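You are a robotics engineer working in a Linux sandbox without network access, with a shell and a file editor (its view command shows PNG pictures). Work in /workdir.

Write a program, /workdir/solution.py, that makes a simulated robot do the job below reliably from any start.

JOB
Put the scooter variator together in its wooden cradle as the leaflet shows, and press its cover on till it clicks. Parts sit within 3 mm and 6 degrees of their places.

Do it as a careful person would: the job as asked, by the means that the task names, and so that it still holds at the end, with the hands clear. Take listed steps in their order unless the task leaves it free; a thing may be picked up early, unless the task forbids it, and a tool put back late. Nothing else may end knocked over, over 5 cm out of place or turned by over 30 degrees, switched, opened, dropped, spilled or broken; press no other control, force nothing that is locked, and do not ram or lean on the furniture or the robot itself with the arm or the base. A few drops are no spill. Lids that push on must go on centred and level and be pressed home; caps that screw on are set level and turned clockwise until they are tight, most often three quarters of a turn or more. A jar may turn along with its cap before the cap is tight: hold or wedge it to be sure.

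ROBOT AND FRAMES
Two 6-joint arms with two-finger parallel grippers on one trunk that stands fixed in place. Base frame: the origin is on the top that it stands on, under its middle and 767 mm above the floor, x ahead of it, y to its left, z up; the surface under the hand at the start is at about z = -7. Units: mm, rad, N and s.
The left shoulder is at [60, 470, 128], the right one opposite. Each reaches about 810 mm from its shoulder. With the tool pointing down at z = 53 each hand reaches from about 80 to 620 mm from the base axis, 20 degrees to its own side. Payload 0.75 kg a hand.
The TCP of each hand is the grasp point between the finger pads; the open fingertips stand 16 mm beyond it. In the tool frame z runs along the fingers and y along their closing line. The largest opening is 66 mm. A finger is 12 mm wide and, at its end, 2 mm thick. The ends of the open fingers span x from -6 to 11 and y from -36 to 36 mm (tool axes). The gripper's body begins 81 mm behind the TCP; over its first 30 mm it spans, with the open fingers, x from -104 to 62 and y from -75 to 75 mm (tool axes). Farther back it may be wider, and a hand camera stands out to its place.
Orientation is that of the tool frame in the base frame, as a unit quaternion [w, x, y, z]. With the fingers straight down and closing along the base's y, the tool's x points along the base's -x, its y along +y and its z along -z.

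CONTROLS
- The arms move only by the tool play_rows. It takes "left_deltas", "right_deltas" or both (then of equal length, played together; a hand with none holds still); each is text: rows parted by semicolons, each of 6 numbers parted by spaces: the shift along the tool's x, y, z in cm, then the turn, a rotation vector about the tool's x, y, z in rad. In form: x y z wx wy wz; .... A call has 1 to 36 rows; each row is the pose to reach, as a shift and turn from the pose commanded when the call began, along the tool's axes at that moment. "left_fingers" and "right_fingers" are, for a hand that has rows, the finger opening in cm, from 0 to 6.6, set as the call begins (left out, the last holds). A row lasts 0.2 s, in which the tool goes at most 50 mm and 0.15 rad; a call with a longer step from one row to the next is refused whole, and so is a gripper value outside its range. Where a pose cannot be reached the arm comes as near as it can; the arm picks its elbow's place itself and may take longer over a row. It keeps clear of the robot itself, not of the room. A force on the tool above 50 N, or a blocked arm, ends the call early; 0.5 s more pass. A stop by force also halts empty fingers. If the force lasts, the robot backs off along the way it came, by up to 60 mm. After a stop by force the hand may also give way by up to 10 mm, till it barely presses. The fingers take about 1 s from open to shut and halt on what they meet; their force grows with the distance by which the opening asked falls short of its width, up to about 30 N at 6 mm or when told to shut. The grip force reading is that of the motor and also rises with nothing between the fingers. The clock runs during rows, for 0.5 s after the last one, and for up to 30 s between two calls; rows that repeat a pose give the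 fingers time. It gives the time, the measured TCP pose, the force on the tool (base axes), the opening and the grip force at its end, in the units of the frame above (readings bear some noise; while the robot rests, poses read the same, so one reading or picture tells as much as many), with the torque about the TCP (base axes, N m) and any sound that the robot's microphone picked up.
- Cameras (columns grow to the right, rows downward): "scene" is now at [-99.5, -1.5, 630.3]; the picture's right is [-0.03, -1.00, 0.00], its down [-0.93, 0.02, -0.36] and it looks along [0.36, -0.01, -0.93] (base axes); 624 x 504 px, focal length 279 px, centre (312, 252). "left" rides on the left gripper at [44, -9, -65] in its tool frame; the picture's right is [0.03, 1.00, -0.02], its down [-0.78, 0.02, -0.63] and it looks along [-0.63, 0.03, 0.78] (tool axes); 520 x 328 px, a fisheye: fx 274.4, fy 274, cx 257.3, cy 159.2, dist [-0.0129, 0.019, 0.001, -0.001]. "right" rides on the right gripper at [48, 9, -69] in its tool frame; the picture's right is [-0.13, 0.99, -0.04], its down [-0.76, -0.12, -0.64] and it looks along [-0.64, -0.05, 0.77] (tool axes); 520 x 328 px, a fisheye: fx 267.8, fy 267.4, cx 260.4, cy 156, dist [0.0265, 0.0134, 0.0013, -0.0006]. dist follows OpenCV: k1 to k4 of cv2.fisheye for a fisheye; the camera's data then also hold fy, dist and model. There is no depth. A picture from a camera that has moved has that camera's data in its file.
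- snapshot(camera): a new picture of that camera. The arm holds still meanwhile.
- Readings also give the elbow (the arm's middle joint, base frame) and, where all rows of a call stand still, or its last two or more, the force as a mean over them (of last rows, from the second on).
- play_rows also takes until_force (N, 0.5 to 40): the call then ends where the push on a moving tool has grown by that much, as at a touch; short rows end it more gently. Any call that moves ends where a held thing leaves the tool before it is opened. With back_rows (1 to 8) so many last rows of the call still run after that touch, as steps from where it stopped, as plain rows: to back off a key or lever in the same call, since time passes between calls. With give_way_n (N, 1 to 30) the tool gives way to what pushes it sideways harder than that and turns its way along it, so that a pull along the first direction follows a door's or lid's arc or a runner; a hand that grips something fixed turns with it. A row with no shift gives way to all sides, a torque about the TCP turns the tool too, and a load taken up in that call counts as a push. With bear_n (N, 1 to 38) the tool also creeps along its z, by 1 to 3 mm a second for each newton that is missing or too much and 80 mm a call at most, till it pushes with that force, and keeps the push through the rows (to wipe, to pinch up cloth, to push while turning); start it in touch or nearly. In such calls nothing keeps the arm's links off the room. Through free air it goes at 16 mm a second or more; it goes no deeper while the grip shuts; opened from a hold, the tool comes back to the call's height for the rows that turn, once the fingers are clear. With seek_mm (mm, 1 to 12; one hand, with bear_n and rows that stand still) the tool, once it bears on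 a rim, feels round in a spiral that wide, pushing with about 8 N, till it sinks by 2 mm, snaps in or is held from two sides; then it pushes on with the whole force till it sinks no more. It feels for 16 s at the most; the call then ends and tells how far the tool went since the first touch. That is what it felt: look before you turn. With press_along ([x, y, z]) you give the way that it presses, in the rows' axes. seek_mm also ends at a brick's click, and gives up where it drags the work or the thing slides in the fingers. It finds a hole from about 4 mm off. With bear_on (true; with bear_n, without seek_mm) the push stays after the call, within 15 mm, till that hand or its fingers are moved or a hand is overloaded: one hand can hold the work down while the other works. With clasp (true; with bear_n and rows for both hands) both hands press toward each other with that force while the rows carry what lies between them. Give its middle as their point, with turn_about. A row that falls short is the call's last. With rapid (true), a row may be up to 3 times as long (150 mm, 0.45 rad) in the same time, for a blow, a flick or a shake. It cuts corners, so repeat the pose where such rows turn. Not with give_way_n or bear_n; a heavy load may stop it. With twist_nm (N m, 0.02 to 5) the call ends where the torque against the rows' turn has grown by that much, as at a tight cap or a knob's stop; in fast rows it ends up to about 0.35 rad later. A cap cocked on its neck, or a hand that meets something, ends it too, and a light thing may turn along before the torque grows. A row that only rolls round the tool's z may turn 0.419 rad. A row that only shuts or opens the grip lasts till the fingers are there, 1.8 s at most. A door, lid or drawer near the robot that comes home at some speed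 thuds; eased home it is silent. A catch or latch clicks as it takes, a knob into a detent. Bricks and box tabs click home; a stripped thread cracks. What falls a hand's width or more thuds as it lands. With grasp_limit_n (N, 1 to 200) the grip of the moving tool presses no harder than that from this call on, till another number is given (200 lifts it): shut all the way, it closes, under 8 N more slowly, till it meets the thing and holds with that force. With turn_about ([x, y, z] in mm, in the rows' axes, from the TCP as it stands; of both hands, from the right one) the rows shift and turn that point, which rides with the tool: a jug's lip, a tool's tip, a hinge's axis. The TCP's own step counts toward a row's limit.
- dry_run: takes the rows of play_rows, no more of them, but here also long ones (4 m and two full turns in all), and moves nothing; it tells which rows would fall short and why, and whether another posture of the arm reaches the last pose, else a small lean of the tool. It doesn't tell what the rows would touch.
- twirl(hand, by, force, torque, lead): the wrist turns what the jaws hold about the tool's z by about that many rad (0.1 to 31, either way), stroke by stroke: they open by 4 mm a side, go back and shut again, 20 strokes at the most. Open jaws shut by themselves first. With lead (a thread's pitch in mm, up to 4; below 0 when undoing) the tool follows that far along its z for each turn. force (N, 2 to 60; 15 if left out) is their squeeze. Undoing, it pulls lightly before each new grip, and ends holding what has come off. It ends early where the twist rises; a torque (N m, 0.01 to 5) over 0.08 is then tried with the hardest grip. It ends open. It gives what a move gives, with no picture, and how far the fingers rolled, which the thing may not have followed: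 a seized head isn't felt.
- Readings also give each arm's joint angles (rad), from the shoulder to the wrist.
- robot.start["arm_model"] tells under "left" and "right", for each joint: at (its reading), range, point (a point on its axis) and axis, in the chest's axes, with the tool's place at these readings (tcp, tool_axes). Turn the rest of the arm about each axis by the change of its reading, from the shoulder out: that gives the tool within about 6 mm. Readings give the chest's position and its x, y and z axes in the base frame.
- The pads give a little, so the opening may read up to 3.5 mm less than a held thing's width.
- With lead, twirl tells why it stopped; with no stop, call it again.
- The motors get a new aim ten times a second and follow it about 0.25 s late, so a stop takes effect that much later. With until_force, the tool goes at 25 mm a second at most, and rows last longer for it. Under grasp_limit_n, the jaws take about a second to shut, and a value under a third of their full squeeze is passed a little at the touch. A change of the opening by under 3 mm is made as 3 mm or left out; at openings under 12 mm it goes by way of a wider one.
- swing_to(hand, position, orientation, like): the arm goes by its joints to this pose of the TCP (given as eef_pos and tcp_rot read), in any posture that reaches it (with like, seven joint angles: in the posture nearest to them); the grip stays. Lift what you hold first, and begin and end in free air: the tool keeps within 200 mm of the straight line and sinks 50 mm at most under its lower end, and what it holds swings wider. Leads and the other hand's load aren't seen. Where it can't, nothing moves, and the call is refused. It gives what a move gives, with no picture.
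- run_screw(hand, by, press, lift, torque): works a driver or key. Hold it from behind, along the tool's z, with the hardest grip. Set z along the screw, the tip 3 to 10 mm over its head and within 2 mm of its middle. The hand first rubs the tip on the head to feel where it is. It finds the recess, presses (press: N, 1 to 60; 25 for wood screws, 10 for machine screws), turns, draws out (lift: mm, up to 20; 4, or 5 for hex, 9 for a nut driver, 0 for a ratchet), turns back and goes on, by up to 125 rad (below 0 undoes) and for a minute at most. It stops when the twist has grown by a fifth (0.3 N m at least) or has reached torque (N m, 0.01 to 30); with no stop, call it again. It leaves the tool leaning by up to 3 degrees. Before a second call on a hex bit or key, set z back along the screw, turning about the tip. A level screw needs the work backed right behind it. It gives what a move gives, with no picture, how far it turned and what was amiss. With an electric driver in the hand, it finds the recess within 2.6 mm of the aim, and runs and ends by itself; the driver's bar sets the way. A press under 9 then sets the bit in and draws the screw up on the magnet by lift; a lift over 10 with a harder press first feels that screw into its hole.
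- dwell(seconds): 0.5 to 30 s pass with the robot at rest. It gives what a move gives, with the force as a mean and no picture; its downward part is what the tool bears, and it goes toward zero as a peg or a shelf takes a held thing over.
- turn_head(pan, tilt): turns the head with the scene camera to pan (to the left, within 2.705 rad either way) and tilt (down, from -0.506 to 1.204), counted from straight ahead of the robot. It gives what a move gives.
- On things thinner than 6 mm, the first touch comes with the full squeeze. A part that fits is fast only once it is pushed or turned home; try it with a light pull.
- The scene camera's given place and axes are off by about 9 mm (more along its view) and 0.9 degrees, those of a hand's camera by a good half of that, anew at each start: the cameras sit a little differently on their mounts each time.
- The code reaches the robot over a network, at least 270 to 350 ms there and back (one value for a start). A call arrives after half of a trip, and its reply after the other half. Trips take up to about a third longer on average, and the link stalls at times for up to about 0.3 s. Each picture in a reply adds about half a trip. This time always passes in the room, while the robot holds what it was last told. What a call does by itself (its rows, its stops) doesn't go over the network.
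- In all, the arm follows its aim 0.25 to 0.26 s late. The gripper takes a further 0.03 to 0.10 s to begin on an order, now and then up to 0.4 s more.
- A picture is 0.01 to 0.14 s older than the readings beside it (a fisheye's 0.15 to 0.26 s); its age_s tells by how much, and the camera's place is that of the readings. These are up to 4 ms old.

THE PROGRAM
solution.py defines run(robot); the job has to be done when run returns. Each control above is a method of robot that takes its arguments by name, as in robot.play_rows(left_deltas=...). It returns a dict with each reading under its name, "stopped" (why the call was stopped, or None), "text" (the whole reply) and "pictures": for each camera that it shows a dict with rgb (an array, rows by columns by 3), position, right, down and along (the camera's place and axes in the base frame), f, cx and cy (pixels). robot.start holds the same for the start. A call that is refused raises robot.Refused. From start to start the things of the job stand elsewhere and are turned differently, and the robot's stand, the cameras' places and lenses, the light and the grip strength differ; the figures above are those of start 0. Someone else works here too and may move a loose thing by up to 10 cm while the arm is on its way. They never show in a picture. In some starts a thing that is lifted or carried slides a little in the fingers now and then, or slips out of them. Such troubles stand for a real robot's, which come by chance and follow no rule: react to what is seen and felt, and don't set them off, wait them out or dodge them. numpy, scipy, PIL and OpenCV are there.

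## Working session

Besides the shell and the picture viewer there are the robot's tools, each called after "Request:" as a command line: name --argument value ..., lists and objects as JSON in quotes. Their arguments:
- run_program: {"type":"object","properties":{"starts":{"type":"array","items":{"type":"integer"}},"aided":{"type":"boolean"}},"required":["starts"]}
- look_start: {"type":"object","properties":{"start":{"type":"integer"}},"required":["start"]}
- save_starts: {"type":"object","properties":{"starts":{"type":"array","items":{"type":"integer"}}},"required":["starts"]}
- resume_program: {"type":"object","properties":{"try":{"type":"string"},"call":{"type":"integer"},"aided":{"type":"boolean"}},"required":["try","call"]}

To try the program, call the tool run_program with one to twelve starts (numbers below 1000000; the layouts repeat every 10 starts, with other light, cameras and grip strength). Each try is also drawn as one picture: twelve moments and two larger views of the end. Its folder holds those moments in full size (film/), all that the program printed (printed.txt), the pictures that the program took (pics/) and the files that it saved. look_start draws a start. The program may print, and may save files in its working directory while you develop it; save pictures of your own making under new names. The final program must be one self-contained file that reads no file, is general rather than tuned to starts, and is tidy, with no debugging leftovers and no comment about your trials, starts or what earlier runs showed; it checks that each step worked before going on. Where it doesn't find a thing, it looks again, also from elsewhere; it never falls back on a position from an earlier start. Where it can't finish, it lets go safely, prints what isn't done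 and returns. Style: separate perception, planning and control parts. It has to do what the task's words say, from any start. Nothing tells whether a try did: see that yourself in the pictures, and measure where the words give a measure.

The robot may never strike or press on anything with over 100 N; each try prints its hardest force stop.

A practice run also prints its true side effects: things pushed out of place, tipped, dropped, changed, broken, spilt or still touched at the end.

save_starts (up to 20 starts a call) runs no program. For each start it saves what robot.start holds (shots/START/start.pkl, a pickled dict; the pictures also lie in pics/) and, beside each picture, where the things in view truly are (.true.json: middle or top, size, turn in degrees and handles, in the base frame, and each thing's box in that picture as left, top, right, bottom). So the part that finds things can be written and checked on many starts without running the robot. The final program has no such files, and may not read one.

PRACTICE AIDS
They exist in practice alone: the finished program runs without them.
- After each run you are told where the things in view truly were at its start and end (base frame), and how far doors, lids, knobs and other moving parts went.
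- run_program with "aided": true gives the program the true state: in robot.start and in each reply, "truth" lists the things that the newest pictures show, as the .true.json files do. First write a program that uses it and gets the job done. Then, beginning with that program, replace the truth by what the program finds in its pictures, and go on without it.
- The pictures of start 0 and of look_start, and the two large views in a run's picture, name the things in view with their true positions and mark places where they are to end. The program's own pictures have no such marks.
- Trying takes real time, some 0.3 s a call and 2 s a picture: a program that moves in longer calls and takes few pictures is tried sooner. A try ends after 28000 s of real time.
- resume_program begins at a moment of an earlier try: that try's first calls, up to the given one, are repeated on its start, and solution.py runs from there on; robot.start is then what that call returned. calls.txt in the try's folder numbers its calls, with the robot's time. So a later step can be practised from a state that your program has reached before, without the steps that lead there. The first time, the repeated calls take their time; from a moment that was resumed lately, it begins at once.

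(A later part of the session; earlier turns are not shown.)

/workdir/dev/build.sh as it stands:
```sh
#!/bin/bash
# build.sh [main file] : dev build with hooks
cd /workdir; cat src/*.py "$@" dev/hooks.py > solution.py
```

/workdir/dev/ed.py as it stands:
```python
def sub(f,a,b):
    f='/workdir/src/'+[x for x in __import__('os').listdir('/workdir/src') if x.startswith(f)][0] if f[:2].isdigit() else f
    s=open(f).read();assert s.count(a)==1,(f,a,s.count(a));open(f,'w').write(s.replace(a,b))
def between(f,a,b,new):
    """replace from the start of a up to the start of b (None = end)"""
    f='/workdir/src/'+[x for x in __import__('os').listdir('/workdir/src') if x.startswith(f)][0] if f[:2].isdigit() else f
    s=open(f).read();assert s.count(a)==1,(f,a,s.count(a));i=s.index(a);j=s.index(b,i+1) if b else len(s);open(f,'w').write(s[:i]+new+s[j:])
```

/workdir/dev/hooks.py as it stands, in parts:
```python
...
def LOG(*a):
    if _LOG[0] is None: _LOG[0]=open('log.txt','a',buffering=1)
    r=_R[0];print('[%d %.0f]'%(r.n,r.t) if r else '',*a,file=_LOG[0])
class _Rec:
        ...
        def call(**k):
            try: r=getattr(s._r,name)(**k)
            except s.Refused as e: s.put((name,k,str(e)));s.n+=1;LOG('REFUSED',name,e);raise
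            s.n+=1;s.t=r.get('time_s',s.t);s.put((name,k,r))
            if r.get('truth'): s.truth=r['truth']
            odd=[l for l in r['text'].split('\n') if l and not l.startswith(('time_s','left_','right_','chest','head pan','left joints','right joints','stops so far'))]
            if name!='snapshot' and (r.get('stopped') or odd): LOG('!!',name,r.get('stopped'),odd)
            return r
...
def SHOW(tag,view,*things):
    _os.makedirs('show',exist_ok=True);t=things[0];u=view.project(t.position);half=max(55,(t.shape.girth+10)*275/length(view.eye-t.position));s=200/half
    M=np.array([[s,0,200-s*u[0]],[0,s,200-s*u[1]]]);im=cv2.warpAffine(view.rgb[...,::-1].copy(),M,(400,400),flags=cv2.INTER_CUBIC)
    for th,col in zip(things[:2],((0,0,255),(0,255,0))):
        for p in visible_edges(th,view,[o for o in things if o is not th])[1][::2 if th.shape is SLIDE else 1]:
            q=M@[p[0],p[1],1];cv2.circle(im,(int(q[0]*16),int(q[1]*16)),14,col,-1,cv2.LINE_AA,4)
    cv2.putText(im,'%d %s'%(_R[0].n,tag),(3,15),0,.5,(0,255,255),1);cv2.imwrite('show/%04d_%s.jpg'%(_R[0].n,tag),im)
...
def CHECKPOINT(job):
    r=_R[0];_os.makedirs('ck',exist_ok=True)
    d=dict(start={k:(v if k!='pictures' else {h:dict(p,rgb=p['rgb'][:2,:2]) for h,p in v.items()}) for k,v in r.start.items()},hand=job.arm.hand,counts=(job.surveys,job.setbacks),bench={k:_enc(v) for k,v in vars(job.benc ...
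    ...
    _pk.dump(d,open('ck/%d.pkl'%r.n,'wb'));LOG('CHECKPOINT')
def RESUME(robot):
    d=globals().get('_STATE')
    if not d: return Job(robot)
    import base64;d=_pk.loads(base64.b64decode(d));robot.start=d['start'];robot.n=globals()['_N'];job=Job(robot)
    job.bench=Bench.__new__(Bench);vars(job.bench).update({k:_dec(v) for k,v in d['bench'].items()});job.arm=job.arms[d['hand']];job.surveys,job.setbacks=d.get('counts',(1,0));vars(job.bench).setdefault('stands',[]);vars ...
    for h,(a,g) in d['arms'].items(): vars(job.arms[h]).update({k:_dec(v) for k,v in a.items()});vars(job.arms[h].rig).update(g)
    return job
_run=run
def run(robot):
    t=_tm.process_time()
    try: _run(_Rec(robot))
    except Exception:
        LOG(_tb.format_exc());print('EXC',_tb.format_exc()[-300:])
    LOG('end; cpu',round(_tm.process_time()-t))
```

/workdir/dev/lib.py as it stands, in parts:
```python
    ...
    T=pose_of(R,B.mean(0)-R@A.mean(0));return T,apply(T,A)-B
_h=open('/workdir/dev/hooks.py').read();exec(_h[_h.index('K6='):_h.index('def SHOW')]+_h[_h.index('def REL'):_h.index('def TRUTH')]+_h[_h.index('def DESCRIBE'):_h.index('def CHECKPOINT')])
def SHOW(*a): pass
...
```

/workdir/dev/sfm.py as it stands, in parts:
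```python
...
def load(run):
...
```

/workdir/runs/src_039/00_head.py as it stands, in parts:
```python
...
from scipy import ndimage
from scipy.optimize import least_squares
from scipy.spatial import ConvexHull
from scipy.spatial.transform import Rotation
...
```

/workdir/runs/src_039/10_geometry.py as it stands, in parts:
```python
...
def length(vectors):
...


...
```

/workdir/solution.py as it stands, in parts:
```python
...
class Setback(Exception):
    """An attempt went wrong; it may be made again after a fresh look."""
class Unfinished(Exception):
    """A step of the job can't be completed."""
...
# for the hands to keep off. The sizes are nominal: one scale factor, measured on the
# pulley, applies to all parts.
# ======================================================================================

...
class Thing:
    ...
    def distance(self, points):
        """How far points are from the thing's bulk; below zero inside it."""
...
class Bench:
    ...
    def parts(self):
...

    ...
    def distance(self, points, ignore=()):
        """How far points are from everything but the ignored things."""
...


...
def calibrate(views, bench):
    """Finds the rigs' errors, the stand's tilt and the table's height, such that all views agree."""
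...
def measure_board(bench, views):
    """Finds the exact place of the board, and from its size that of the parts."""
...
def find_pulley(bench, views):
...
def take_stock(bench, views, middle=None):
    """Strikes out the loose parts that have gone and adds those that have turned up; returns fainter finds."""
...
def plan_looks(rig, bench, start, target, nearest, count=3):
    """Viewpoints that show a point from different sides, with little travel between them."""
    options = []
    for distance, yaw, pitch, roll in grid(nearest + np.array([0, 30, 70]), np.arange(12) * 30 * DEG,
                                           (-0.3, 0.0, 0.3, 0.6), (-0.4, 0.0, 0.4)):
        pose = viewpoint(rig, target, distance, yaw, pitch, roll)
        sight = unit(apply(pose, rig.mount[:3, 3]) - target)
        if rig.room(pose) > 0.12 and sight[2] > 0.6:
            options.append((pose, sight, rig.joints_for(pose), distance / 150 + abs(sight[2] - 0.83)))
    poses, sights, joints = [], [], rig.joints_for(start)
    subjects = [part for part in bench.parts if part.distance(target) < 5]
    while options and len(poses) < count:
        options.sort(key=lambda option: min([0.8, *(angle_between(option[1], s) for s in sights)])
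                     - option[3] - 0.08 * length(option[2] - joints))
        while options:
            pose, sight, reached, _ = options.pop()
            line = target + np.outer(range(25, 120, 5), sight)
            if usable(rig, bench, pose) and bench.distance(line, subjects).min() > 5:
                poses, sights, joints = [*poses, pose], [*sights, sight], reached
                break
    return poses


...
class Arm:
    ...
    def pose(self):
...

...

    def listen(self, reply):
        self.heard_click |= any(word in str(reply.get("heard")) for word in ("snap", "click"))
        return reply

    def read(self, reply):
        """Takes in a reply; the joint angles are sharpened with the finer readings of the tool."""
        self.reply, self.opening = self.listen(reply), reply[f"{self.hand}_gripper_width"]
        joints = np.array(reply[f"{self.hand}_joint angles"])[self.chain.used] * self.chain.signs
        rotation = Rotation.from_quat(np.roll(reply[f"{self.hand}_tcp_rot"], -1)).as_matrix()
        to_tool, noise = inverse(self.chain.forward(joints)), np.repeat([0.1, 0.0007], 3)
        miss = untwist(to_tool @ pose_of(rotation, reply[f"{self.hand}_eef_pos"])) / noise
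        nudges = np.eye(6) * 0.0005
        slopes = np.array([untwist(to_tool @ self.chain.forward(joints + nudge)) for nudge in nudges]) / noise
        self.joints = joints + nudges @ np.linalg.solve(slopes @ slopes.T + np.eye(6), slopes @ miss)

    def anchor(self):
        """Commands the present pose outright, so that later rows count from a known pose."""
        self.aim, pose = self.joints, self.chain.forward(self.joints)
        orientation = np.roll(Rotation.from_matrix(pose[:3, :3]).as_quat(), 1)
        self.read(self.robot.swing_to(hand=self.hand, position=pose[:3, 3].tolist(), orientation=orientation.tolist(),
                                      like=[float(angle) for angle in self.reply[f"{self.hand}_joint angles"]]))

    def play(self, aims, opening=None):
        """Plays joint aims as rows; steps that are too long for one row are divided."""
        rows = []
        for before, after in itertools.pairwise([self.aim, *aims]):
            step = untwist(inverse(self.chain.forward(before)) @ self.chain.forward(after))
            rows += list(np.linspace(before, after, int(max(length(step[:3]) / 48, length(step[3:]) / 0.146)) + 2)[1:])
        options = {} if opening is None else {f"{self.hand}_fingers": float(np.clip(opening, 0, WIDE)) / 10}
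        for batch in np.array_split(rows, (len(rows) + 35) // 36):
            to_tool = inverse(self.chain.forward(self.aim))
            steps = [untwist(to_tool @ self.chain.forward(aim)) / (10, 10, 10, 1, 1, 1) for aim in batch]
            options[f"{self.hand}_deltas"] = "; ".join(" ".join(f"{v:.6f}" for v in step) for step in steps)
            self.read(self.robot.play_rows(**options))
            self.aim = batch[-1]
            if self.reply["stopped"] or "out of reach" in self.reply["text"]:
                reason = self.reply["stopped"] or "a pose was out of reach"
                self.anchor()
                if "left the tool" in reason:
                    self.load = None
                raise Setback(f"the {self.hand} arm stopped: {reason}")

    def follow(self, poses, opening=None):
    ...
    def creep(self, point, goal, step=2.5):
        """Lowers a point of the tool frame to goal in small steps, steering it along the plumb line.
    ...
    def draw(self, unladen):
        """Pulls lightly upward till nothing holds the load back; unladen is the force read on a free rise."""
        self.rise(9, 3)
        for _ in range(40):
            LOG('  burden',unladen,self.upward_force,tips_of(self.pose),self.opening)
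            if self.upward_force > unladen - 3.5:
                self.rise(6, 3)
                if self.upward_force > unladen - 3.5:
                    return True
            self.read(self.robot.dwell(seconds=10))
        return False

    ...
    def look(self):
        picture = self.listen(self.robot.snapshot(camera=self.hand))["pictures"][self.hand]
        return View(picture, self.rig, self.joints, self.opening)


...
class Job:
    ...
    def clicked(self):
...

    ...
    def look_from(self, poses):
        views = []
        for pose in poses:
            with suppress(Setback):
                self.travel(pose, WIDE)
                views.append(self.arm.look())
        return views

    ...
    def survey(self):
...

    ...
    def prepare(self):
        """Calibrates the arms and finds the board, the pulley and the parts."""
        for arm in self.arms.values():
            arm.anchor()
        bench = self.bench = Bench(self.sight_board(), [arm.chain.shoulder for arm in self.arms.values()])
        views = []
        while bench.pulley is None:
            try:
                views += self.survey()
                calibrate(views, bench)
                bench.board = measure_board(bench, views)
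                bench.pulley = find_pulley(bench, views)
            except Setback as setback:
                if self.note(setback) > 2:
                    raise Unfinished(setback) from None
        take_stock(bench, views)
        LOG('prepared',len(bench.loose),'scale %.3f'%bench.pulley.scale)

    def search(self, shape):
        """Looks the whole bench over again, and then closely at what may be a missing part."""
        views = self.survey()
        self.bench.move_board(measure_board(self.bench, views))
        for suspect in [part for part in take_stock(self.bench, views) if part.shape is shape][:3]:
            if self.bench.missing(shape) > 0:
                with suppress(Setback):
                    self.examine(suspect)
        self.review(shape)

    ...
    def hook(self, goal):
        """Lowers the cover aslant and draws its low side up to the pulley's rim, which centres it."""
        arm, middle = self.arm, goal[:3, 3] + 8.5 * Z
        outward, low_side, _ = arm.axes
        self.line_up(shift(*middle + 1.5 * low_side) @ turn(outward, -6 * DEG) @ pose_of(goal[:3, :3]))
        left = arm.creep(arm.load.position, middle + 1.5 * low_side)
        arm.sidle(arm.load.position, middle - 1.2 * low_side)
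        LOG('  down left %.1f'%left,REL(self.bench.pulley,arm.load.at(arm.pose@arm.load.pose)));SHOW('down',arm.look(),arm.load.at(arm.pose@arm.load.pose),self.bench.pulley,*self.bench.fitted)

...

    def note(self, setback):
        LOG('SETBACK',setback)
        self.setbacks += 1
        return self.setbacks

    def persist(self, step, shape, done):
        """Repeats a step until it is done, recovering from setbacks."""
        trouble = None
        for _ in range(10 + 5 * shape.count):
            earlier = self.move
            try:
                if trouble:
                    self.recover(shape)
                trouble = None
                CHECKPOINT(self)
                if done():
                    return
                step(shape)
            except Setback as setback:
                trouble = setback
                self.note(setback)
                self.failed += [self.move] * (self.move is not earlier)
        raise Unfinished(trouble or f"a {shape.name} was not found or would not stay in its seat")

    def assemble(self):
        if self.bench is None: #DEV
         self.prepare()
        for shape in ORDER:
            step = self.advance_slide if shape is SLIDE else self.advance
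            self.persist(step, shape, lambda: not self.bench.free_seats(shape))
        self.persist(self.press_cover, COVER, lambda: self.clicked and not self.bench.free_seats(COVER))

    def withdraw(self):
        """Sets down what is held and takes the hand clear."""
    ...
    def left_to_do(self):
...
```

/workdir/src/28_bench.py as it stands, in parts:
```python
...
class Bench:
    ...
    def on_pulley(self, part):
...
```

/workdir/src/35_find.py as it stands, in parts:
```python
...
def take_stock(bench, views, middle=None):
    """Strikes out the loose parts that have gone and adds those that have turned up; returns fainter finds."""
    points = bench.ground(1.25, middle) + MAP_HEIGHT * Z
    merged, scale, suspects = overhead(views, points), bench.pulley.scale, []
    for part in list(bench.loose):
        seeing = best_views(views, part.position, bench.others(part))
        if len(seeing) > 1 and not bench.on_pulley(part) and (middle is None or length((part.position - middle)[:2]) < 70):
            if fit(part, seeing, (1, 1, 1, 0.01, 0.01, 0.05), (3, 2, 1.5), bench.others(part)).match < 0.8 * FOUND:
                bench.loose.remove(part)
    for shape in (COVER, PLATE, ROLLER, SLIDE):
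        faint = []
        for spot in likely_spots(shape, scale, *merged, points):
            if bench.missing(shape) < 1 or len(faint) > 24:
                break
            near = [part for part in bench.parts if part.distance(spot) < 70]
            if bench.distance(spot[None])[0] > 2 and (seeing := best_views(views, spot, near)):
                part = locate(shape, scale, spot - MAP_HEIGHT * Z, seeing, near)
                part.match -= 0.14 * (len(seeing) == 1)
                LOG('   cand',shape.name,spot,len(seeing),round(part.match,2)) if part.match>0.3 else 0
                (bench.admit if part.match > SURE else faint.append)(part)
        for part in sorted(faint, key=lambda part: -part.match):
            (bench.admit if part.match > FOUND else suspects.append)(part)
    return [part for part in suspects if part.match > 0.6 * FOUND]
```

```bash
cd /workdir && sed -n 1,54p src/10_geometry.py; sed -n 305,360p src/15_shapes.py; cat src/20_views.py; sed -n 30,200p src/25_fit.py; cat src/30_calibration.py
```

```text
# ======================================================================================
# Geometry
# ======================================================================================

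def pose_of(rotation=np.eye(3), position=(0, 0, 0)):
    pose = np.eye(4)
    pose[:3, :3], pose[:3, 3] = rotation, position
    return pose


def shift(x=0.0, y=0.0, z=0.0):
    return pose_of(position=(x, y, z))


def turn(axis, angle):
    return pose_of(cv2.Rodrigues(np.asarray(axis, float) * angle)[0])


def twist(step):
    """The pose made of a shift step[:3] and a rotation vector step[3:6]."""
    return shift(*step[:3]) @ turn(step[3:6], 1.0)


def untwist(pose):
    return np.r_[pose[:3, 3], Rotation.from_matrix(pose[:3, :3]).as_rotvec()]


def inverse(pose):
    return pose_of(pose[:3, :3].T, -pose[:3, :3].T @ pose[:3, 3])


def apply(pose, points):
    return np.asarray(points, float) @ pose[:3, :3].T + pose[:3, 3]


def length(vectors):
    return np.linalg.norm(vectors, axis=-1)


def unit(vectors):
    return vectors / (length(vectors)[..., None] + 1e-12)


def wrap(angle, period=2 * np.pi):
    return (angle + period / 2) % period - period / 2


def heading(vector):
    return np.arctan2(vector[1], vector[0])


def angle_between(a, b):
    return np.arccos(np.clip(unit(a) @ unit(b), -1, 1))

                  grid((-80, -40, 0, 40), (0, 40), (-140,)), grid((-45, 0, 45), (0, 45), (-180, -230))]
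        side = np.vstack([*rims, *corners, *blocks])
        return np.vstack([side, side * (1, -1, 1)])


BOARD, PULLEY, ROLLER, PLATE, SLIDE, COVER = Board(), Pulley(), Roller(), Plate(), Slide(), Cover()
ORDER = ROLLER, PLATE, SLIDE, COVER         # the leaflet's order of assembly
STAND = Shape(drum(38, -10, 0))             # the wooden disc under the ramp plate


@dataclass(eq=False)
class Thing:
    """A shape at a pose; match tells how well its edges were borne out, from 0 to 1."""
    shape: object
    pose: np.ndarray
    scale: float = 1.0
    match: float = 0.0
    evidence: float = 0.0

    @property
    def position(self):
        return self.pose[:3, 3]

    @property
    def points(self):
        return self.to_base(self.shape.edges[:, :3])

    @property
    def foot(self):
        """The point under the middle, level with the lowest edge."""
        return np.r_[self.position[:2], self.points[:, 2].min()]

    def at(self, pose):
        return Thing(self.shape, pose, self.scale)

    def to_base(self, points):
        return apply(self.pose, np.asarray(points, float) * self.scale)

    def to_own(self, points):
        return apply(inverse(self.pose), points) / self.scale

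    def contains(self, points):
        return self.shape.contains(self.to_own(points))

    def distance(self, points):
        """How far points are from the thing's bulk; below zero inside it."""
        own, nearest = self.to_own(points), np.inf
        for to_block, half, rounding, bore in self.shape.bulk:
            over = np.abs(apply(to_block, own)) - half
            beside = length(np.maximum(over[..., :2], 0)) + np.minimum(over[..., :2].max(-1), 0) - rounding
            beside = np.maximum(beside, bore - length(over[..., :2]))
            outside = np.hypot(np.maximum(beside, 0), np.maximum(over[..., 2], 0))
            nearest = np.minimum(nearest, outside + np.minimum(np.maximum(beside, over[..., 2]), 0))
        return nearest * self.scale


# ======================================================================================
# Perception: pictures
# ======================================================================================

def sample(image, pixels):
    """Bilinear image values at pixel positions of any shape (..., 2)."""
    flat = np.asarray(pixels, np.float32).reshape(-1, 2)
    padded = np.zeros((len(flat) // 1024 + 1, 1024, 2), np.float32)
    padded.reshape(-1, 2)[:len(flat)] = flat
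    values = cv2.remap(image, padded, None, cv2.INTER_LINEAR)
    values = values.reshape(-1, *image.shape[2:])[:len(flat)]
    return values.reshape(pixels.shape[:-1] + image.shape[2:])


def blur(image, sigma):
    return cv2.GaussianBlur(image.astype(np.float32), (0, 0), sigma)


def gradients(image, sigma):
    """Colour change per pixel, rightward and downward."""
    soft = blur(image, sigma)
    return [cv2.Scharr(soft, -1, *order, scale=1 / 32) for order in ((1, 0), (0, 1))]


def disc(radius):
    return cv2.getStructuringElement(cv2.MORPH_ELLIPSE, (2 * radius + 1, 2 * radius + 1))


def told_camera_pose(picture):
    axes = np.transpose([picture["right"], picture["down"], picture["along"]])
    return pose_of(Rotation.from_matrix(axes).as_matrix(), picture["position"])


class Lens:
    """A pinhole or fisheye projection."""

    def __init__(self, picture):
        self.focal = np.array([picture["f"], picture.get("fy", picture["f"])])
        self.centre = np.array([picture["cx"], picture["cy"]])
        self.fisheye = picture.get("model") == "fisheye"
        self.terms = [*picture["dist"][::-1], 1.0] if self.fisheye else None

    def project(self, points):
        radius = np.hypot(points[..., 0], points[..., 1]) + 1e-9
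        angle = np.minimum(np.arctan2(radius, points[..., 2]), 1.5)
        reach = angle * np.polyval(self.terms, angle ** 2) if self.fisheye else np.tan(angle)
        return points[..., :2] * (reach / radius)[..., None] * self.focal + self.centre

    def rays(self, pixels):
        flat = (np.asarray(pixels, float) - self.centre) / self.focal
        reach = length(flat) + 1e-9
        angle = reach if self.fisheye else np.arctan(reach)
        for _ in range(8 if self.fisheye else 0):
            angle = reach / np.polyval(self.terms, angle ** 2)
        return np.concatenate([flat * (np.sin(angle) / reach)[..., None], np.cos(angle)[..., None]], -1)


class View:
    """A picture with the pose of its camera; for a hand camera also the state of that hand."""

    def __init__(self, picture, rig=None, joints=None, opening=None):
        self.rgb, self.lens = np.ascontiguousarray(picture["rgb"]), Lens(picture)
        self.picture, self.rig, self.joints, self.opening = picture, rig, joints, opening
        self.camera = told_camera_pose(picture)
        if rig:
            self.place()

    def place(self):
        """Takes over the present calibration of the arm."""
        self.tool = self.rig.tool_pose(self.joints)
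        self.camera = self.tool @ self.rig.mount
        vars(self).pop("clear", None)

    @property
    def eye(self):
        return self.camera[:3, 3]

    def project(self, points):
        return self.lens.project((points - self.eye) @ self.camera[:3, :3])

    def rays(self, pixels):
        return self.lens.rays(pixels) @ self.camera[:3, :3].T

    def on_level(self, pixels, height):
        """Where the pixels' rays meet a level plane."""
        rays = self.rays(pixels)
        return self.eye + rays * ((height - self.eye[2]) / np.minimum(rays[..., 2], -0.05))[..., None]

    @cached_property
    def evened(self):
        """The picture with its contrast evened out between light and dark."""
        return np.sqrt(self.rgb + np.float32(16)) * 24

    @cached_property
    def gradients(self):
        return gradients(self.evened, 0.7)

    @cached_property
    def grain(self):
        """The size of the gradient where the picture shows nothing but noise."""
        right, down = self.gradients
        return 1.0 + float(np.percentile(np.hypot(length(right), length(down))[:120], 25))

    @cached_property
    def edge_field(self):
        return edge_field(*self.gradients, 2.5 * self.grain)

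    @cached_property
    def clear(self):
        """1 where the picture shows the room, 0 on the fingers and along the border."""
        mask = np.zeros(self.rgb.shape[:2], np.float32)
        mask[1:-1, 1:-1] = 1
        if self.rig:
            sections = np.array([Fingers(self.opening).section(depth) for depth in range(0, 96, 5)])
            for side in (1, -1):
                pixels = np.round(self.project(apply(self.tool, sections * (1, side, 1)))).astype(np.int32)
                for pair in itertools.pairwise(pixels):
                    cv2.fillConvexPoly(mask, cv2.convexHull(np.vstack(pair)), 0)
        return cv2.erode(mask, disc(2))

    def shows(self, points):
        return sample(self.clear, self.project(np.asarray(points, float))) > 0.99

    def edge_strength(self, pixels, normals):
        """How much more the colour changes along the given directions than across them."""
        right, down = (sample(gradient, pixels) for gradient in self.gradients)
        cos, sin = normals[..., :1], normals[..., 1:]
        excess = (right * cos + down * sin) ** 2 - (down * cos - right * sin) ** 2
        return np.sqrt(np.maximum(excess.sum(-1), 0))


def edge_field(right, down, floor):
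    """Edge directions as vectors of twice the angle; of length 1 where contrast is well over floor."""
    xx, yy, xy = (right * right).sum(-1), (down * down).sum(-1), (right * down).sum(-1)
    return np.dstack([xx - yy, 2 * xy]) / (xx + yy + floor ** 2)[..., None]


    profile = view.edge_strength(pixels[:, None] + normals[:, None] * offsets[:, None], normals[:, None])
    before, here, after = profile[:, :-2], profile[:, 1:-1], profile[:, 2:]
    appeal = np.sqrt(here) * ((here > before) & (here >= after)) * np.exp(-(offsets[1:-1] / reach) ** 2)
    best = np.arange(len(pixels)), appeal.argmax(1)
    before, here, after = before[best], here[best], after[best]
    between = 0.25 * (after - before) / np.maximum(2 * here - before - after, 1e-6)
    sureness = (appeal[best] > 0) * here ** 2 / (here ** 2 + (3 * view.grain) ** 2)
    return offsets[1:-1][best[1]] + np.clip(between, -0.25, 0.25), sureness


def assess(thing, views, blockers=()):
    """Sets the share of the thing's edges that the views bear out, and the evidence for it."""
    agreed = total = 0.0
    for view in views:
        _, pixels, normals, lengths = visible_edges(thing, view, blockers)
        agreed += (sample(view.edge_field, pixels) * doubled(normals)).sum(1) @ lengths
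        total += lengths.sum()
    thing.match, thing.evidence = agreed / max(total, 25.0), agreed - 0.3 * total
    return thing


def fit(guess, views, freedom, reaches=(4, 3, 2, 1.5, 1.5), blockers=(), axes=np.eye(3), prior=None):
    """Moves a thing until its edges lie on those of the views.

    freedom gives the likely departure from prior (by default the guess): three shifts and
    three turns along axes, and optionally the scale.
    """
    freedom = np.r_[freedom, 0.0][:7]
    prior, thing = prior or guess, guess.at(guess.pose)
    for reach in reaches:
        rows, misses, weights = [], [], []
        for view in views:
            points, pixels, normals, _ = visible_edges(thing, view, blockers)
            miss, sureness = nearest_edges(view, pixels, normals, reach)
            pull = np.stack([((view.project(points + 0.1 * e) - pixels) * normals).sum(1) * 10
                             for e in np.eye(3)], 1)
            lever = points - thing.position
            rows.append(np.c_[pull @ axes, np.cross(lever, pull) @ axes, (pull * lever).sum(1)])
            misses.append(miss)
            weights.append(sureness)
        rows, misses, weights = np.vstack(rows) * freedom, np.hstack(misses), np.hstack(weights)
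        gone = np.r_[(thing.position - prior.position) @ axes,
                     untwist(thing.pose @ inverse(prior.pose))[3:] @ axes, thing.scale / prior.scale - 1]
        gone, step = gone / np.where(freedom > 0, freedom, np.inf), np.zeros(7)
        for tolerance in (reach, reach / 2, reach / 3):
            weighted = rows.T * (weights / (1 + ((misses - rows @ step) / tolerance) ** 2))
            step = np.linalg.solve(weighted @ rows + np.eye(7), weighted @ misses - gone)
        step = step * freedom
        rotation = turn(axes @ step[3:6], 1.0)[:3, :3] @ thing.pose[:3, :3]
        thing = Thing(thing.shape, pose_of(rotation, thing.position + axes @ step[:3]),
                      thing.scale * (1 + step[6]))
    return assess(thing, views, blockers)


def sweep(guesses, views, offsets, softness=1.0, blockers=()):
    """Tries each guess at each offset; returns the guesses at their best offsets, best first."""
    fields = [blur(view.edge_field, softness) for view in views]
    found = []
    for guess in guesses:
        votes = np.zeros(len(offsets))
        for view, soft in zip(views, fields):
            points, _, normals, lengths = (part[::2] for part in visible_edges(guess, view, blockers))
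            moved = sample(soft, view.project(points + offsets[:, None]))
            votes += ((moved * doubled(normals)).sum(-1) - 0.2) @ lengths
        found.append(guess.at(shift(*offsets[votes.argmax()]) @ guess.pose))
        found[-1].evidence = votes.max()
    return sorted(found, key=lambda thing: -thing.evidence)


def level_offsets(radius, step):
    steps = np.arange(-np.floor(radius / step), np.floor(radius / step) + 1) * step
    offsets = grid(steps, steps, [0])
    return offsets[length(offsets) <= radius + 0.01]


# ======================================================================================
# Perception: calibrating the arms and their cameras
# ======================================================================================

class Rig:
    """An arm's kinematics and camera mount, with corrections to what the robot tells of them."""
    likely_errors = np.r_[0.03, 0.01, 0.01, 0.03, 0.03, 0.03,       # zeros of the joints
                          4.0, 4.0, 4.0, 0.008, 0.008, 0.008,       # shift and turn of the camera
                          2.0, 2.0, 2.0, 0.003, 0.003,              # shift and tilt of the shoulder
                          0.005, 0.005, 0.005]                      # bending under the arm's weight

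    def __init__(self, start, hand):
        self.hand, self.chain = hand, Chain(start, hand)
        self.told_mount = inverse(self.chain.start_pose) @ told_camera_pose(start["pictures"][hand])
        self.adjust(np.zeros_like(self.likely_errors))

    def adjust(self, errors, stand=np.eye(4)):
        shoulder = shift(*self.chain.shoulder)
        self.errors = errors
        self.mount = shift(*errors[6:9]) @ self.told_mount @ turn(errors[9:12], 1.0)
        self.base = stand @ shoulder @ twist([*errors[12:17], 0]) @ inverse(shoulder)

    def offsets(self, joints):
        upper, fore, hand = np.sin(np.cumsum(joints[[1, 2, 4]]) + (0.2, 0, 0))
        shoulder, elbow, wrist = self.errors[17:] * (1.4 * upper + fore + 0.3 * hand - 1.2, fore + 0.3 * hand - 0.9, hand)
        return self.errors[:6] + (0, shoulder, elbow, 0, wrist, 0)

    def tool_pose(self, joints):
        return self.base @ self.chain.forward(joints + self.offsets(joints))

    def joints_for(self, pose):
        joints = self.chain.solve(inverse(self.base) @ pose)
        return joints - self.offsets(joints - self.errors[:6])

    def room(self, pose):
        return self.chain.room(self.joints_for(pose))


def sight_fingers(views):
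    """Finds the fingers in the mean of one hand's pictures, and moves its camera mount to suit.

    Returns a function that gives the misses on the fingers' outline with the present mount.
    """
    rig, first = views[0].rig, views[0]
    picture = dict(first.picture, rgb=np.mean([view.rgb for view in views], 0).astype(np.uint8))
    mean = View(picture, rig, first.joints, np.median([view.opening for view in views]))
    mean.clear = np.ones_like(mean.clear)
    steps = np.arange(-14, 14.1, 1.0)
    fingers = sweep([Thing(Fingers(mean.opening), mean.tool)], [mean], grid(steps, steps, steps[::2]), 2.0)[0]
    fingers = fit(fingers, [mean], (5, 5, 5, 0.01, 0.01, 0.01), (8, 6, 4, 3, 2, 1.5))
    if fingers.match < 0.5:
        raise Setback(f"the {rig.hand} camera doesn't show its fingers")
    points, pixels, normals, _ = visible_edges(fingers, mean)
    points, mount = fingers.to_own(points), inverse(fingers.pose) @ mean.camera
    rig.adjust(np.r_[rig.errors[:6], (mount - rig.told_mount)[:3, 3],
                     untwist(inverse(rig.told_mount) @ mount)[3:], rig.errors[12:]])
    return lambda: ((mean.lens.project(apply(inverse(rig.mount), points)) - pixels) * normals).sum(1)


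def patch_shift(window, patch):
    """Where a patch lies in a window, from its middle; None without a good and sharp match."""
    scores = cv2.matchTemplate(window, patch, cv2.TM_CCOEFF_NORMED)
    _, best, _, (x, y) = cv2.minMaxLoc(scores)
    if best < 0.8 or min(x, y) == 0 or max(x, y) == len(scores) - 1:
        return None
    near = scores[y - 1:y + 2, x - 1:x + 2].astype(float)
    cross = (near[2, 2] + near[0, 0] - near[0, 2] - near[2, 0]) / 4
    curve = np.array([[near[1, 0] + near[1, 2] - 2 * best, cross], [cross, near[0, 1] + near[2, 1] - 2 * best]])
    if np.linalg.eigvalsh(curve)[1] > -0.025:
        return None
    slope = (near[1, 2] - near[1, 0]) / 2, (near[2, 1] - near[0, 1]) / 2
    return (x, y) - np.linalg.solve(curve, slope) - len(scores) // 2


class Marks:
    """Stains, corners and other marks on the ground, each seen in several views."""
    half = 11

    def __init__(self, views, ground, reach, count):
        """ground is a map of points; marks are sought within reach cells, count of them a view."""
        maps = [self.flattened(view, ground) for view in views]
        wide, tracks = self.half + reach, []
        fresh = np.zeros(ground.shape[:2], np.uint8)
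        fresh[wide:-wide, wide:-wide] = 1
        for own, (image, valid) in enumerate(maps):
            corners = cv2.goodFeaturesToTrack(np.tanh(image / 6), count, 0.02, self.half,
                                              mask=valid & fresh, blockSize=11)
            for x, y in [] if corners is None else corners[:, 0].astype(int):
                patch = image[y - self.half:y + self.half + 1, x - self.half:x + self.half + 1]
                track = [(own, x, y)]
                for other, (rival, usable) in enumerate(maps):
                    if other != own and usable[y, x]:
                        step = patch_shift(rival[y - wide:y + wide + 1, x - wide:x + wide + 1], patch)
                        if step is not None and usable[round(y + step[1]), round(x + step[0])]:
                            track.append((other, x + step[0], y + step[1]))
                if len(track) >= 3:
                    tracks.append(track)
                    cv2.circle(fresh, (x, y), 4, 0, -1)
        if len(tracks) < 20:
            raise Setback("the hand cameras show too few marks to calibrate the arms")
        sightings, sizes = np.vstack(tracks), [len(track) for track in tracks]
        self.views, self.seer = views, sightings[:, 0].astype(int)
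        self.mark, self.firsts = np.repeat(np.arange(len(tracks)), sizes), np.cumsum([0, *sizes[:-1]])
        points = np.stack([ndimage.map_coordinates(ground[..., k], sightings.T[:0:-1], order=1)
                           for k in range(3)], 1)
        cameras = np.array([view.camera for view in views])[self.seer]
        self.sights = np.einsum("nij,ni->nj", cameras[:, :3, :3], points - cameras[:, :3, 3])
        self.trust = np.ones(len(points))

    def flattened(self, view, ground):
        """The view's fine detail laid on the ground, and where that is fit for matching."""
        pixels, sight = view.project(ground), view.eye - ground
        valid = (sample(view.clear, pixels) > 0.99) & (sight[..., 2] > 0.5 * length(sight))
        image = sample(blur(view.rgb.mean(2), 0.5), pixels)
        kernel = np.ones((2 * self.half + 5,) * 2)
        return blur(image, 0.8) - blur(image, 4), cv2.erode(valid.astype(np.uint8), kernel, borderValue=0)

    def triangulate(self):
        """The marks' places, how unsure their heights are, and each sighting's miss in pixels."""
        for view in self.views:
            view.place()
        cameras, focal = np.array([view.camera for view in self.views])[self.seer], self.views[0].lens.focal[0]
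        eyes, rays = cameras[:, :3, 3], np.einsum("nij,nj->ni", cameras[:, :3, :3], unit(self.sights))
        pulls = np.eye(3) - rays[:, :, None] * rays[:, None]
        pulls *= ((self.trust * focal / length(self.sights)) ** 2)[:, None, None]
        spread = np.linalg.inv(np.add.reduceat(pulls, self.firsts) + 1e-12 * np.eye(3))
        points = (spread @ np.add.reduceat(pulls @ eyes[..., None], self.firsts))[..., 0]
        return points, np.sqrt(spread[:, 2, 2] + 1), np.cross(rays, unit(points[self.mark] - eyes)) * focal


def calibrate(views, bench):
    """Finds the rigs' errors, the stand's tilt and the table's height, such that all views agree."""
    rigs = list(dict.fromkeys(view.rig for view in views))
    finger_misses = [sight_fingers([view for view in views if view.rig is rig]) for rig in rigs]
    state = np.r_[np.hstack([rig.errors / Rig.likely_errors for rig in rigs]), 0, 0, bench.table]

    def adopt(state):
        for rig, errors in zip(rigs, state[:-3].reshape(len(rigs), -1)):
            rig.adjust(errors * Rig.likely_errors, turn((*state[-3:-1], 0), 0.01))
        for view in views:
            view.place()
        bench.table = state[-1]

    def misses(state, marks, on_table, noise):
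        adopt(state)
        points, _, sighted = marks.triangulate()
        return np.r_[(sighted * marks.trust[:, None]).ravel(), (points[:, 2] - bench.table) * on_table,
                     np.hstack([miss() for miss in finger_misses]) * 0.7, state[:-1] * noise]

    for cell, reach, count, noises in ((1.6, 24, 25, (8, 4, 2, 1)), (0.9, 6, 40, (1, 0.5, 0.3)),
                                       (0.7, 3, 60, (0.3, 0.25, 0.25))):
        adopt(state)
        marks = Marks(views, bench.ground(cell), reach, count)
        for noise in noises:
            for _ in range(3):
                points, unsure, sighted = marks.triangulate()
                marks.trust = 1 / np.hypot(1, length(sighted) / noise)
            rise = (points[:, 2] - bench.table) / unsure
            terms = marks, (bench.off_board(points) > 15) / unsure / (1 + (rise / noise / 1.5) ** 2), noise
            now = misses(state, *terms)
            slopes = [(misses(state + nudge, *terms) - now) * 1000 for nudge in np.eye(len(state)) / 1000]
            state = state - np.linalg.lstsq(np.transpose(slopes), now, rcond=None)[0]
            adopt(state)
    if np.median(length(marks.triangulate()[2])) > 1.0:
        raise Setback("the arms could not be calibrated")
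```

```bash
cd /workdir && grep -h "REFUSED" runs/0[2-4]*/log.txt | cut -c1-200 | sort | uniq -c | sort -rn | head; grep -h "!! " runs/0[2-4]*/log.txt | grep -v injected | sed 's/^\[[0-9 ]*\]//; s/[0-9.-]\+/N/g' | cut -c1-220 | sort | uniq -c | sort -rn | head -20; grep -l Traceback runs/0[2-4]*/log.txt
```

```text
     29  !! play_rows None ['heard: snap']
     27  !! play_rows None ['stops so far: N, the hardest at N N']
     17  !! play_rows stopped in row N (left hand): the held thing left the tool; the commanded pose is now the measured one ['stopped in row N (left hand): the held thing left the tool; the commanded pose is now the measured on
      6  !! play_rows None ["left hand out of reach, approached as far as the arm can: row N (row N: the arm would meet the robot's body; short by N mm and N rad)"]
      3  !! swing_to None ['stops so far: N, the hardest at N N']
      2  !! play_rows stopped in row N (left hand): the force on the tool passed its limit at N N (the readings are from after the stop); the commanded pose is now the measured one ['stops so far: N, the hardest at N N', 'stoppe
      2  !! play_rows None ['heard: thud']
      1  !! play_rows stopped in row N (right hand): the held thing left the tool; the commanded pose is now the measured one ['stopped in row N (right hand): the held thing left the tool; the commanded pose is now the measured 
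      1  !! play_rows stopped in row N (right hand): the force on the tool passed its limit at N N (the readings are from after the stop); the commanded pose is now the measured one ['stops so far: N, the hardest at N N', 'stopp
      1  !! play_rows None ['heard: thud, thud']
runs/020_start42/log.txt
```

```bash
cd /workdir && cat > /tmp/e.py <<'E'
from ed import *
sub('50','''    subjects = [part for part in bench.parts if part.distance(target) < 5]
''','''    subjects = [part for part in bench.parts if part.distance(target + np.outer(range(0, 31, 5), Z)).min() < 5]
''')
sub('15','''# pulley, applies to all parts.
''','''# pulley, applies to all parts. A part's model also gives:
#   count    how many of it the variator has
#   girth    the radius of its outline from above
#   tint     how much a colour resembles its own
#   rests    the poses in which it may lie on level ground
#   tumbles  attitudes all round, to look for it where it lies askew
#   twins    the turns that leave it unchanged
#   seats    its places in the pulley's frame
#   play     how high (mm) and how askew (degrees) it may sit there
#   grips    closing lines, each with its width and how far the fingertips go past the
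#            height pinch (on a roller, past its middle)
''')
between('60','''    def listen(self, reply):''','''        joints = np.array(reply''','''    def call(self, control, **arguments):
        """Uses one of the robot's controls, and listens for a click."""
        try:
            reply = control(**arguments)
        except self.robot.Refused as refusal:
            raise Setback(f"the {self.hand} arm refused: {refusal}") from None
        self.heard_click |= any(word in str(reply.get("heard")) for word in ("snap", "click"))
        return reply

    def read(self, reply):
        """Takes in a reply; the joint angles are sharpened with the finer readings of the tool."""
        self.reply, self.opening = reply, reply[f"{self.hand}_gripper_width"]
''')
sub('60','''        self.read(self.robot.swing_to(hand=self.hand, position=pose[:3, 3].tolist(), orientation=orientation.tolist(),
                                      like=[float(angle) for angle in self.reply[f"{self.hand}_joint angles"]]))
''','''        posture = [float(angle) for angle in self.reply[f"{self.hand}_joint angles"]]
        self.read(self.call(self.robot.swing_to, hand=self.hand, position=pose[:3, 3].tolist(),
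                            orientation=orientation.tolist(), like=posture))
''')
sub('60','''self.read(self.robot.play_rows(**options))''','''self.read(self.call(self.robot.play_rows, **options))''')
sub('60','''                self.anchor()
                if "left the tool" in reason:
                    self.load = None
''','''                if "left the tool" in reason:
                    self.load = None
                self.anchor()
''')
sub('60','''self.read(self.robot.dwell(seconds=10))''','''self.read(self.call(self.robot.dwell, seconds=10))''')
sub('60','''self.listen(self.robot.snapshot(camera=self.hand))''','''self.call(self.robot.snapshot, camera=self.hand)''')
between('70','''        views = []
        while bench.pulley is None:''','''    def search''','''        views, trouble = [], None
        for _ in range(3):
            try:
                views += self.survey()
                calibrate(views, bench)
                bench.board = measure_board(bench, views)
                bench.pulley = find_pulley(bench, views)
                take_stock(bench, views)
                LOG('prepared',len(bench.loose),'scale %.3f'%bench.pulley.scale)
                return
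            except Setback as setback:
                LOG('SETBACK',setback)
                trouble = setback
        raise Unfinished(trouble)

''')
between('70','''    def note''','''    def persist''','')
sub('70','''                self.note(setback)
''','''                LOG('SETBACK',setback)
                self.setbacks += 1
''')
sub('70','''        if self.bench is None: #DEV
         self.prepare()
''','''        self.prepare()
''')
sub('70','''        left = arm.creep(arm.load.position, middle + 1.5 * low_side)
''','''        arm.creep(arm.load.position, middle + 1.5 * low_side)
''')
sub('70','''middle - 1.2 * low_side)
        LOG('  down left %.1f'%left,''','''middle - 1.2 * low_side)
        LOG('  hooked',''')
between('70','''def run(robot):''',None,'''def run(robot):
    job = Job(robot)
    try:
        job.assemble()
        print("The variator is together, and its cover has clicked.")
    except Exception as reason:         # whatever stops the job, the hand still lets go and comes clear
        LOG('STOPPED',_tb.format_exc() if not isinstance(reason,Unfinished) else reason)
        print(f"Stopped: {reason}. Not done: {job.left_to_do()}.")
    job.withdraw()
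''')
H='/workdir/dev/hooks.py'
sub(H,'''def RESUME(robot):
    d=globals().get('_STATE')
    if not d: return Job(robot)
''','''_Job=Job
def RESUME(robot,Job=Job):
    d=globals().get('_STATE')
    if not d: return Job(robot)
    Job.prepare=lambda s:None
''')
sub(H,'''_run=run
''','''_run=run;Job=RESUME
''')
E
PYTHONPATH=dev python3 /tmp/e.py; cat > dev/final.sh <<'E'
#!/bin/bash
# final.sh : clean build
cd /workdir; cat src/*.py | grep -vE '^\s*(LOG|SHOW|CHECKPOINT)\(' > solution.py
python3 - <<'P'
import ast,re,collections
s=open('/workdir/solution.py').read();t=ast.parse(s)
for i,l in enumerate(s.split('\n')):
    if len(l)>120 or l!=l.rstrip() or re.search('LOG|SHOW|DEV|TODO',l): print(i+1,len(l),l.strip()[:70])
c=collections.Counter()
for n in ast.walk(t):
    if isinstance(n,ast.Name) and isinstance(n.ctx,ast.Load): c[n.id]+=1
    if isinstance(n,ast.Attribute) and isinstance(n.ctx,ast.Load): c[n.attr]+=1
for n in ast.walk(t):
    k=n.name if isinstance(n,(ast.FunctionDef,ast.ClassDef)) else (n.asname or n.name) if isinstance(n,ast.alias) else n.id if isinstance(n,ast.Name) else n.attr if isinstance(n,ast.Attribute) else None
    if k and not c[k] and not k.startswith('_') and k!='run': print('unused',k,n.lineno)
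    if isinstance(n,ast.FunctionDef):
        used={m.id for m in ast.walk(n) if isinstance(m,ast.Name) and isinstance(m.ctx,ast.Load)}
        for a in [a.arg for a in n.args.args]+[m.id for m in ast.walk(n) if isinstance(m,ast.Name) and isinstance(m.ctx,ast.Store)]:
            if a not in used and a not in('self','_'): print('unused local',n.name,a)
print(len(s.split('\n')),'lines')
P
E
chmod +x dev/final.sh; dev/final.sh
```

```text
893 122 shoulder, elbow, wrist = self.errors[17:] * (1.4 * upper + fore + 0.3 
1167 123 if len(seeing) > 1 and not bench.on_pulley(part) and (middle is None o
unused least_squares 17
unused local outlines eye
unused on_level 592
2155 lines
```

```bash
cd /workdir && grep -n "\.rays(\|on_level\|least_squares" src/*.py dev/lib.py dev/hooks.py; cat > /tmp/e.py <<'E'
from ed import *
sub('00','from scipy.optimize import least_squares\n','')
between('20','''    def rays(self, pixels):
        return self.lens''','''    @cached_property
    def evened''','')
between('20','''
    def rays(self, pixels):
        flat''','''

class View''','')
sub('30','''        shoulder, elbow, wrist = self.errors[17:] * (1.4 * upper + fore + 0.3 * hand - 1.2, fore + 0.3 * hand - 0.9, hand)
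''','''        loads = 1.4 * upper + fore + 0.3 * hand - 1.2, fore + 0.3 * hand - 0.9, hand
        shoulder, elbow, wrist = self.errors[17:] * loads
''')
sub('35','''        if len(seeing) > 1 and not bench.on_pulley(part) and (middle is None or length((part.position - middle)[:2]) < 70):
''','''        in_sight = len(seeing) > 1 and (middle is None or length((part.position - middle)[:2]) < 70)
        if in_sight and not bench.on_pulley(part):
''')
E
PYTHONPATH=dev python3 /tmp/e.py; dev/final.sh; dev/build.sh; python3 -c "import solution"; df -h /workdir | tail -1; du -sh runs
```

```text
src/00_head.py:17:from scipy.optimize import least_squares
src/20_views.py:82:        return self.lens.rays(pixels) @ self.camera[:3, :3].T
src/20_views.py:84:    def on_level(self, pixels, height):
src/20_views.py:86:        rays = self.rays(pixels)
unused local outlines eye
2140 lines
/dev/vda        252G   13G   69G  16% /
12G	runs
```

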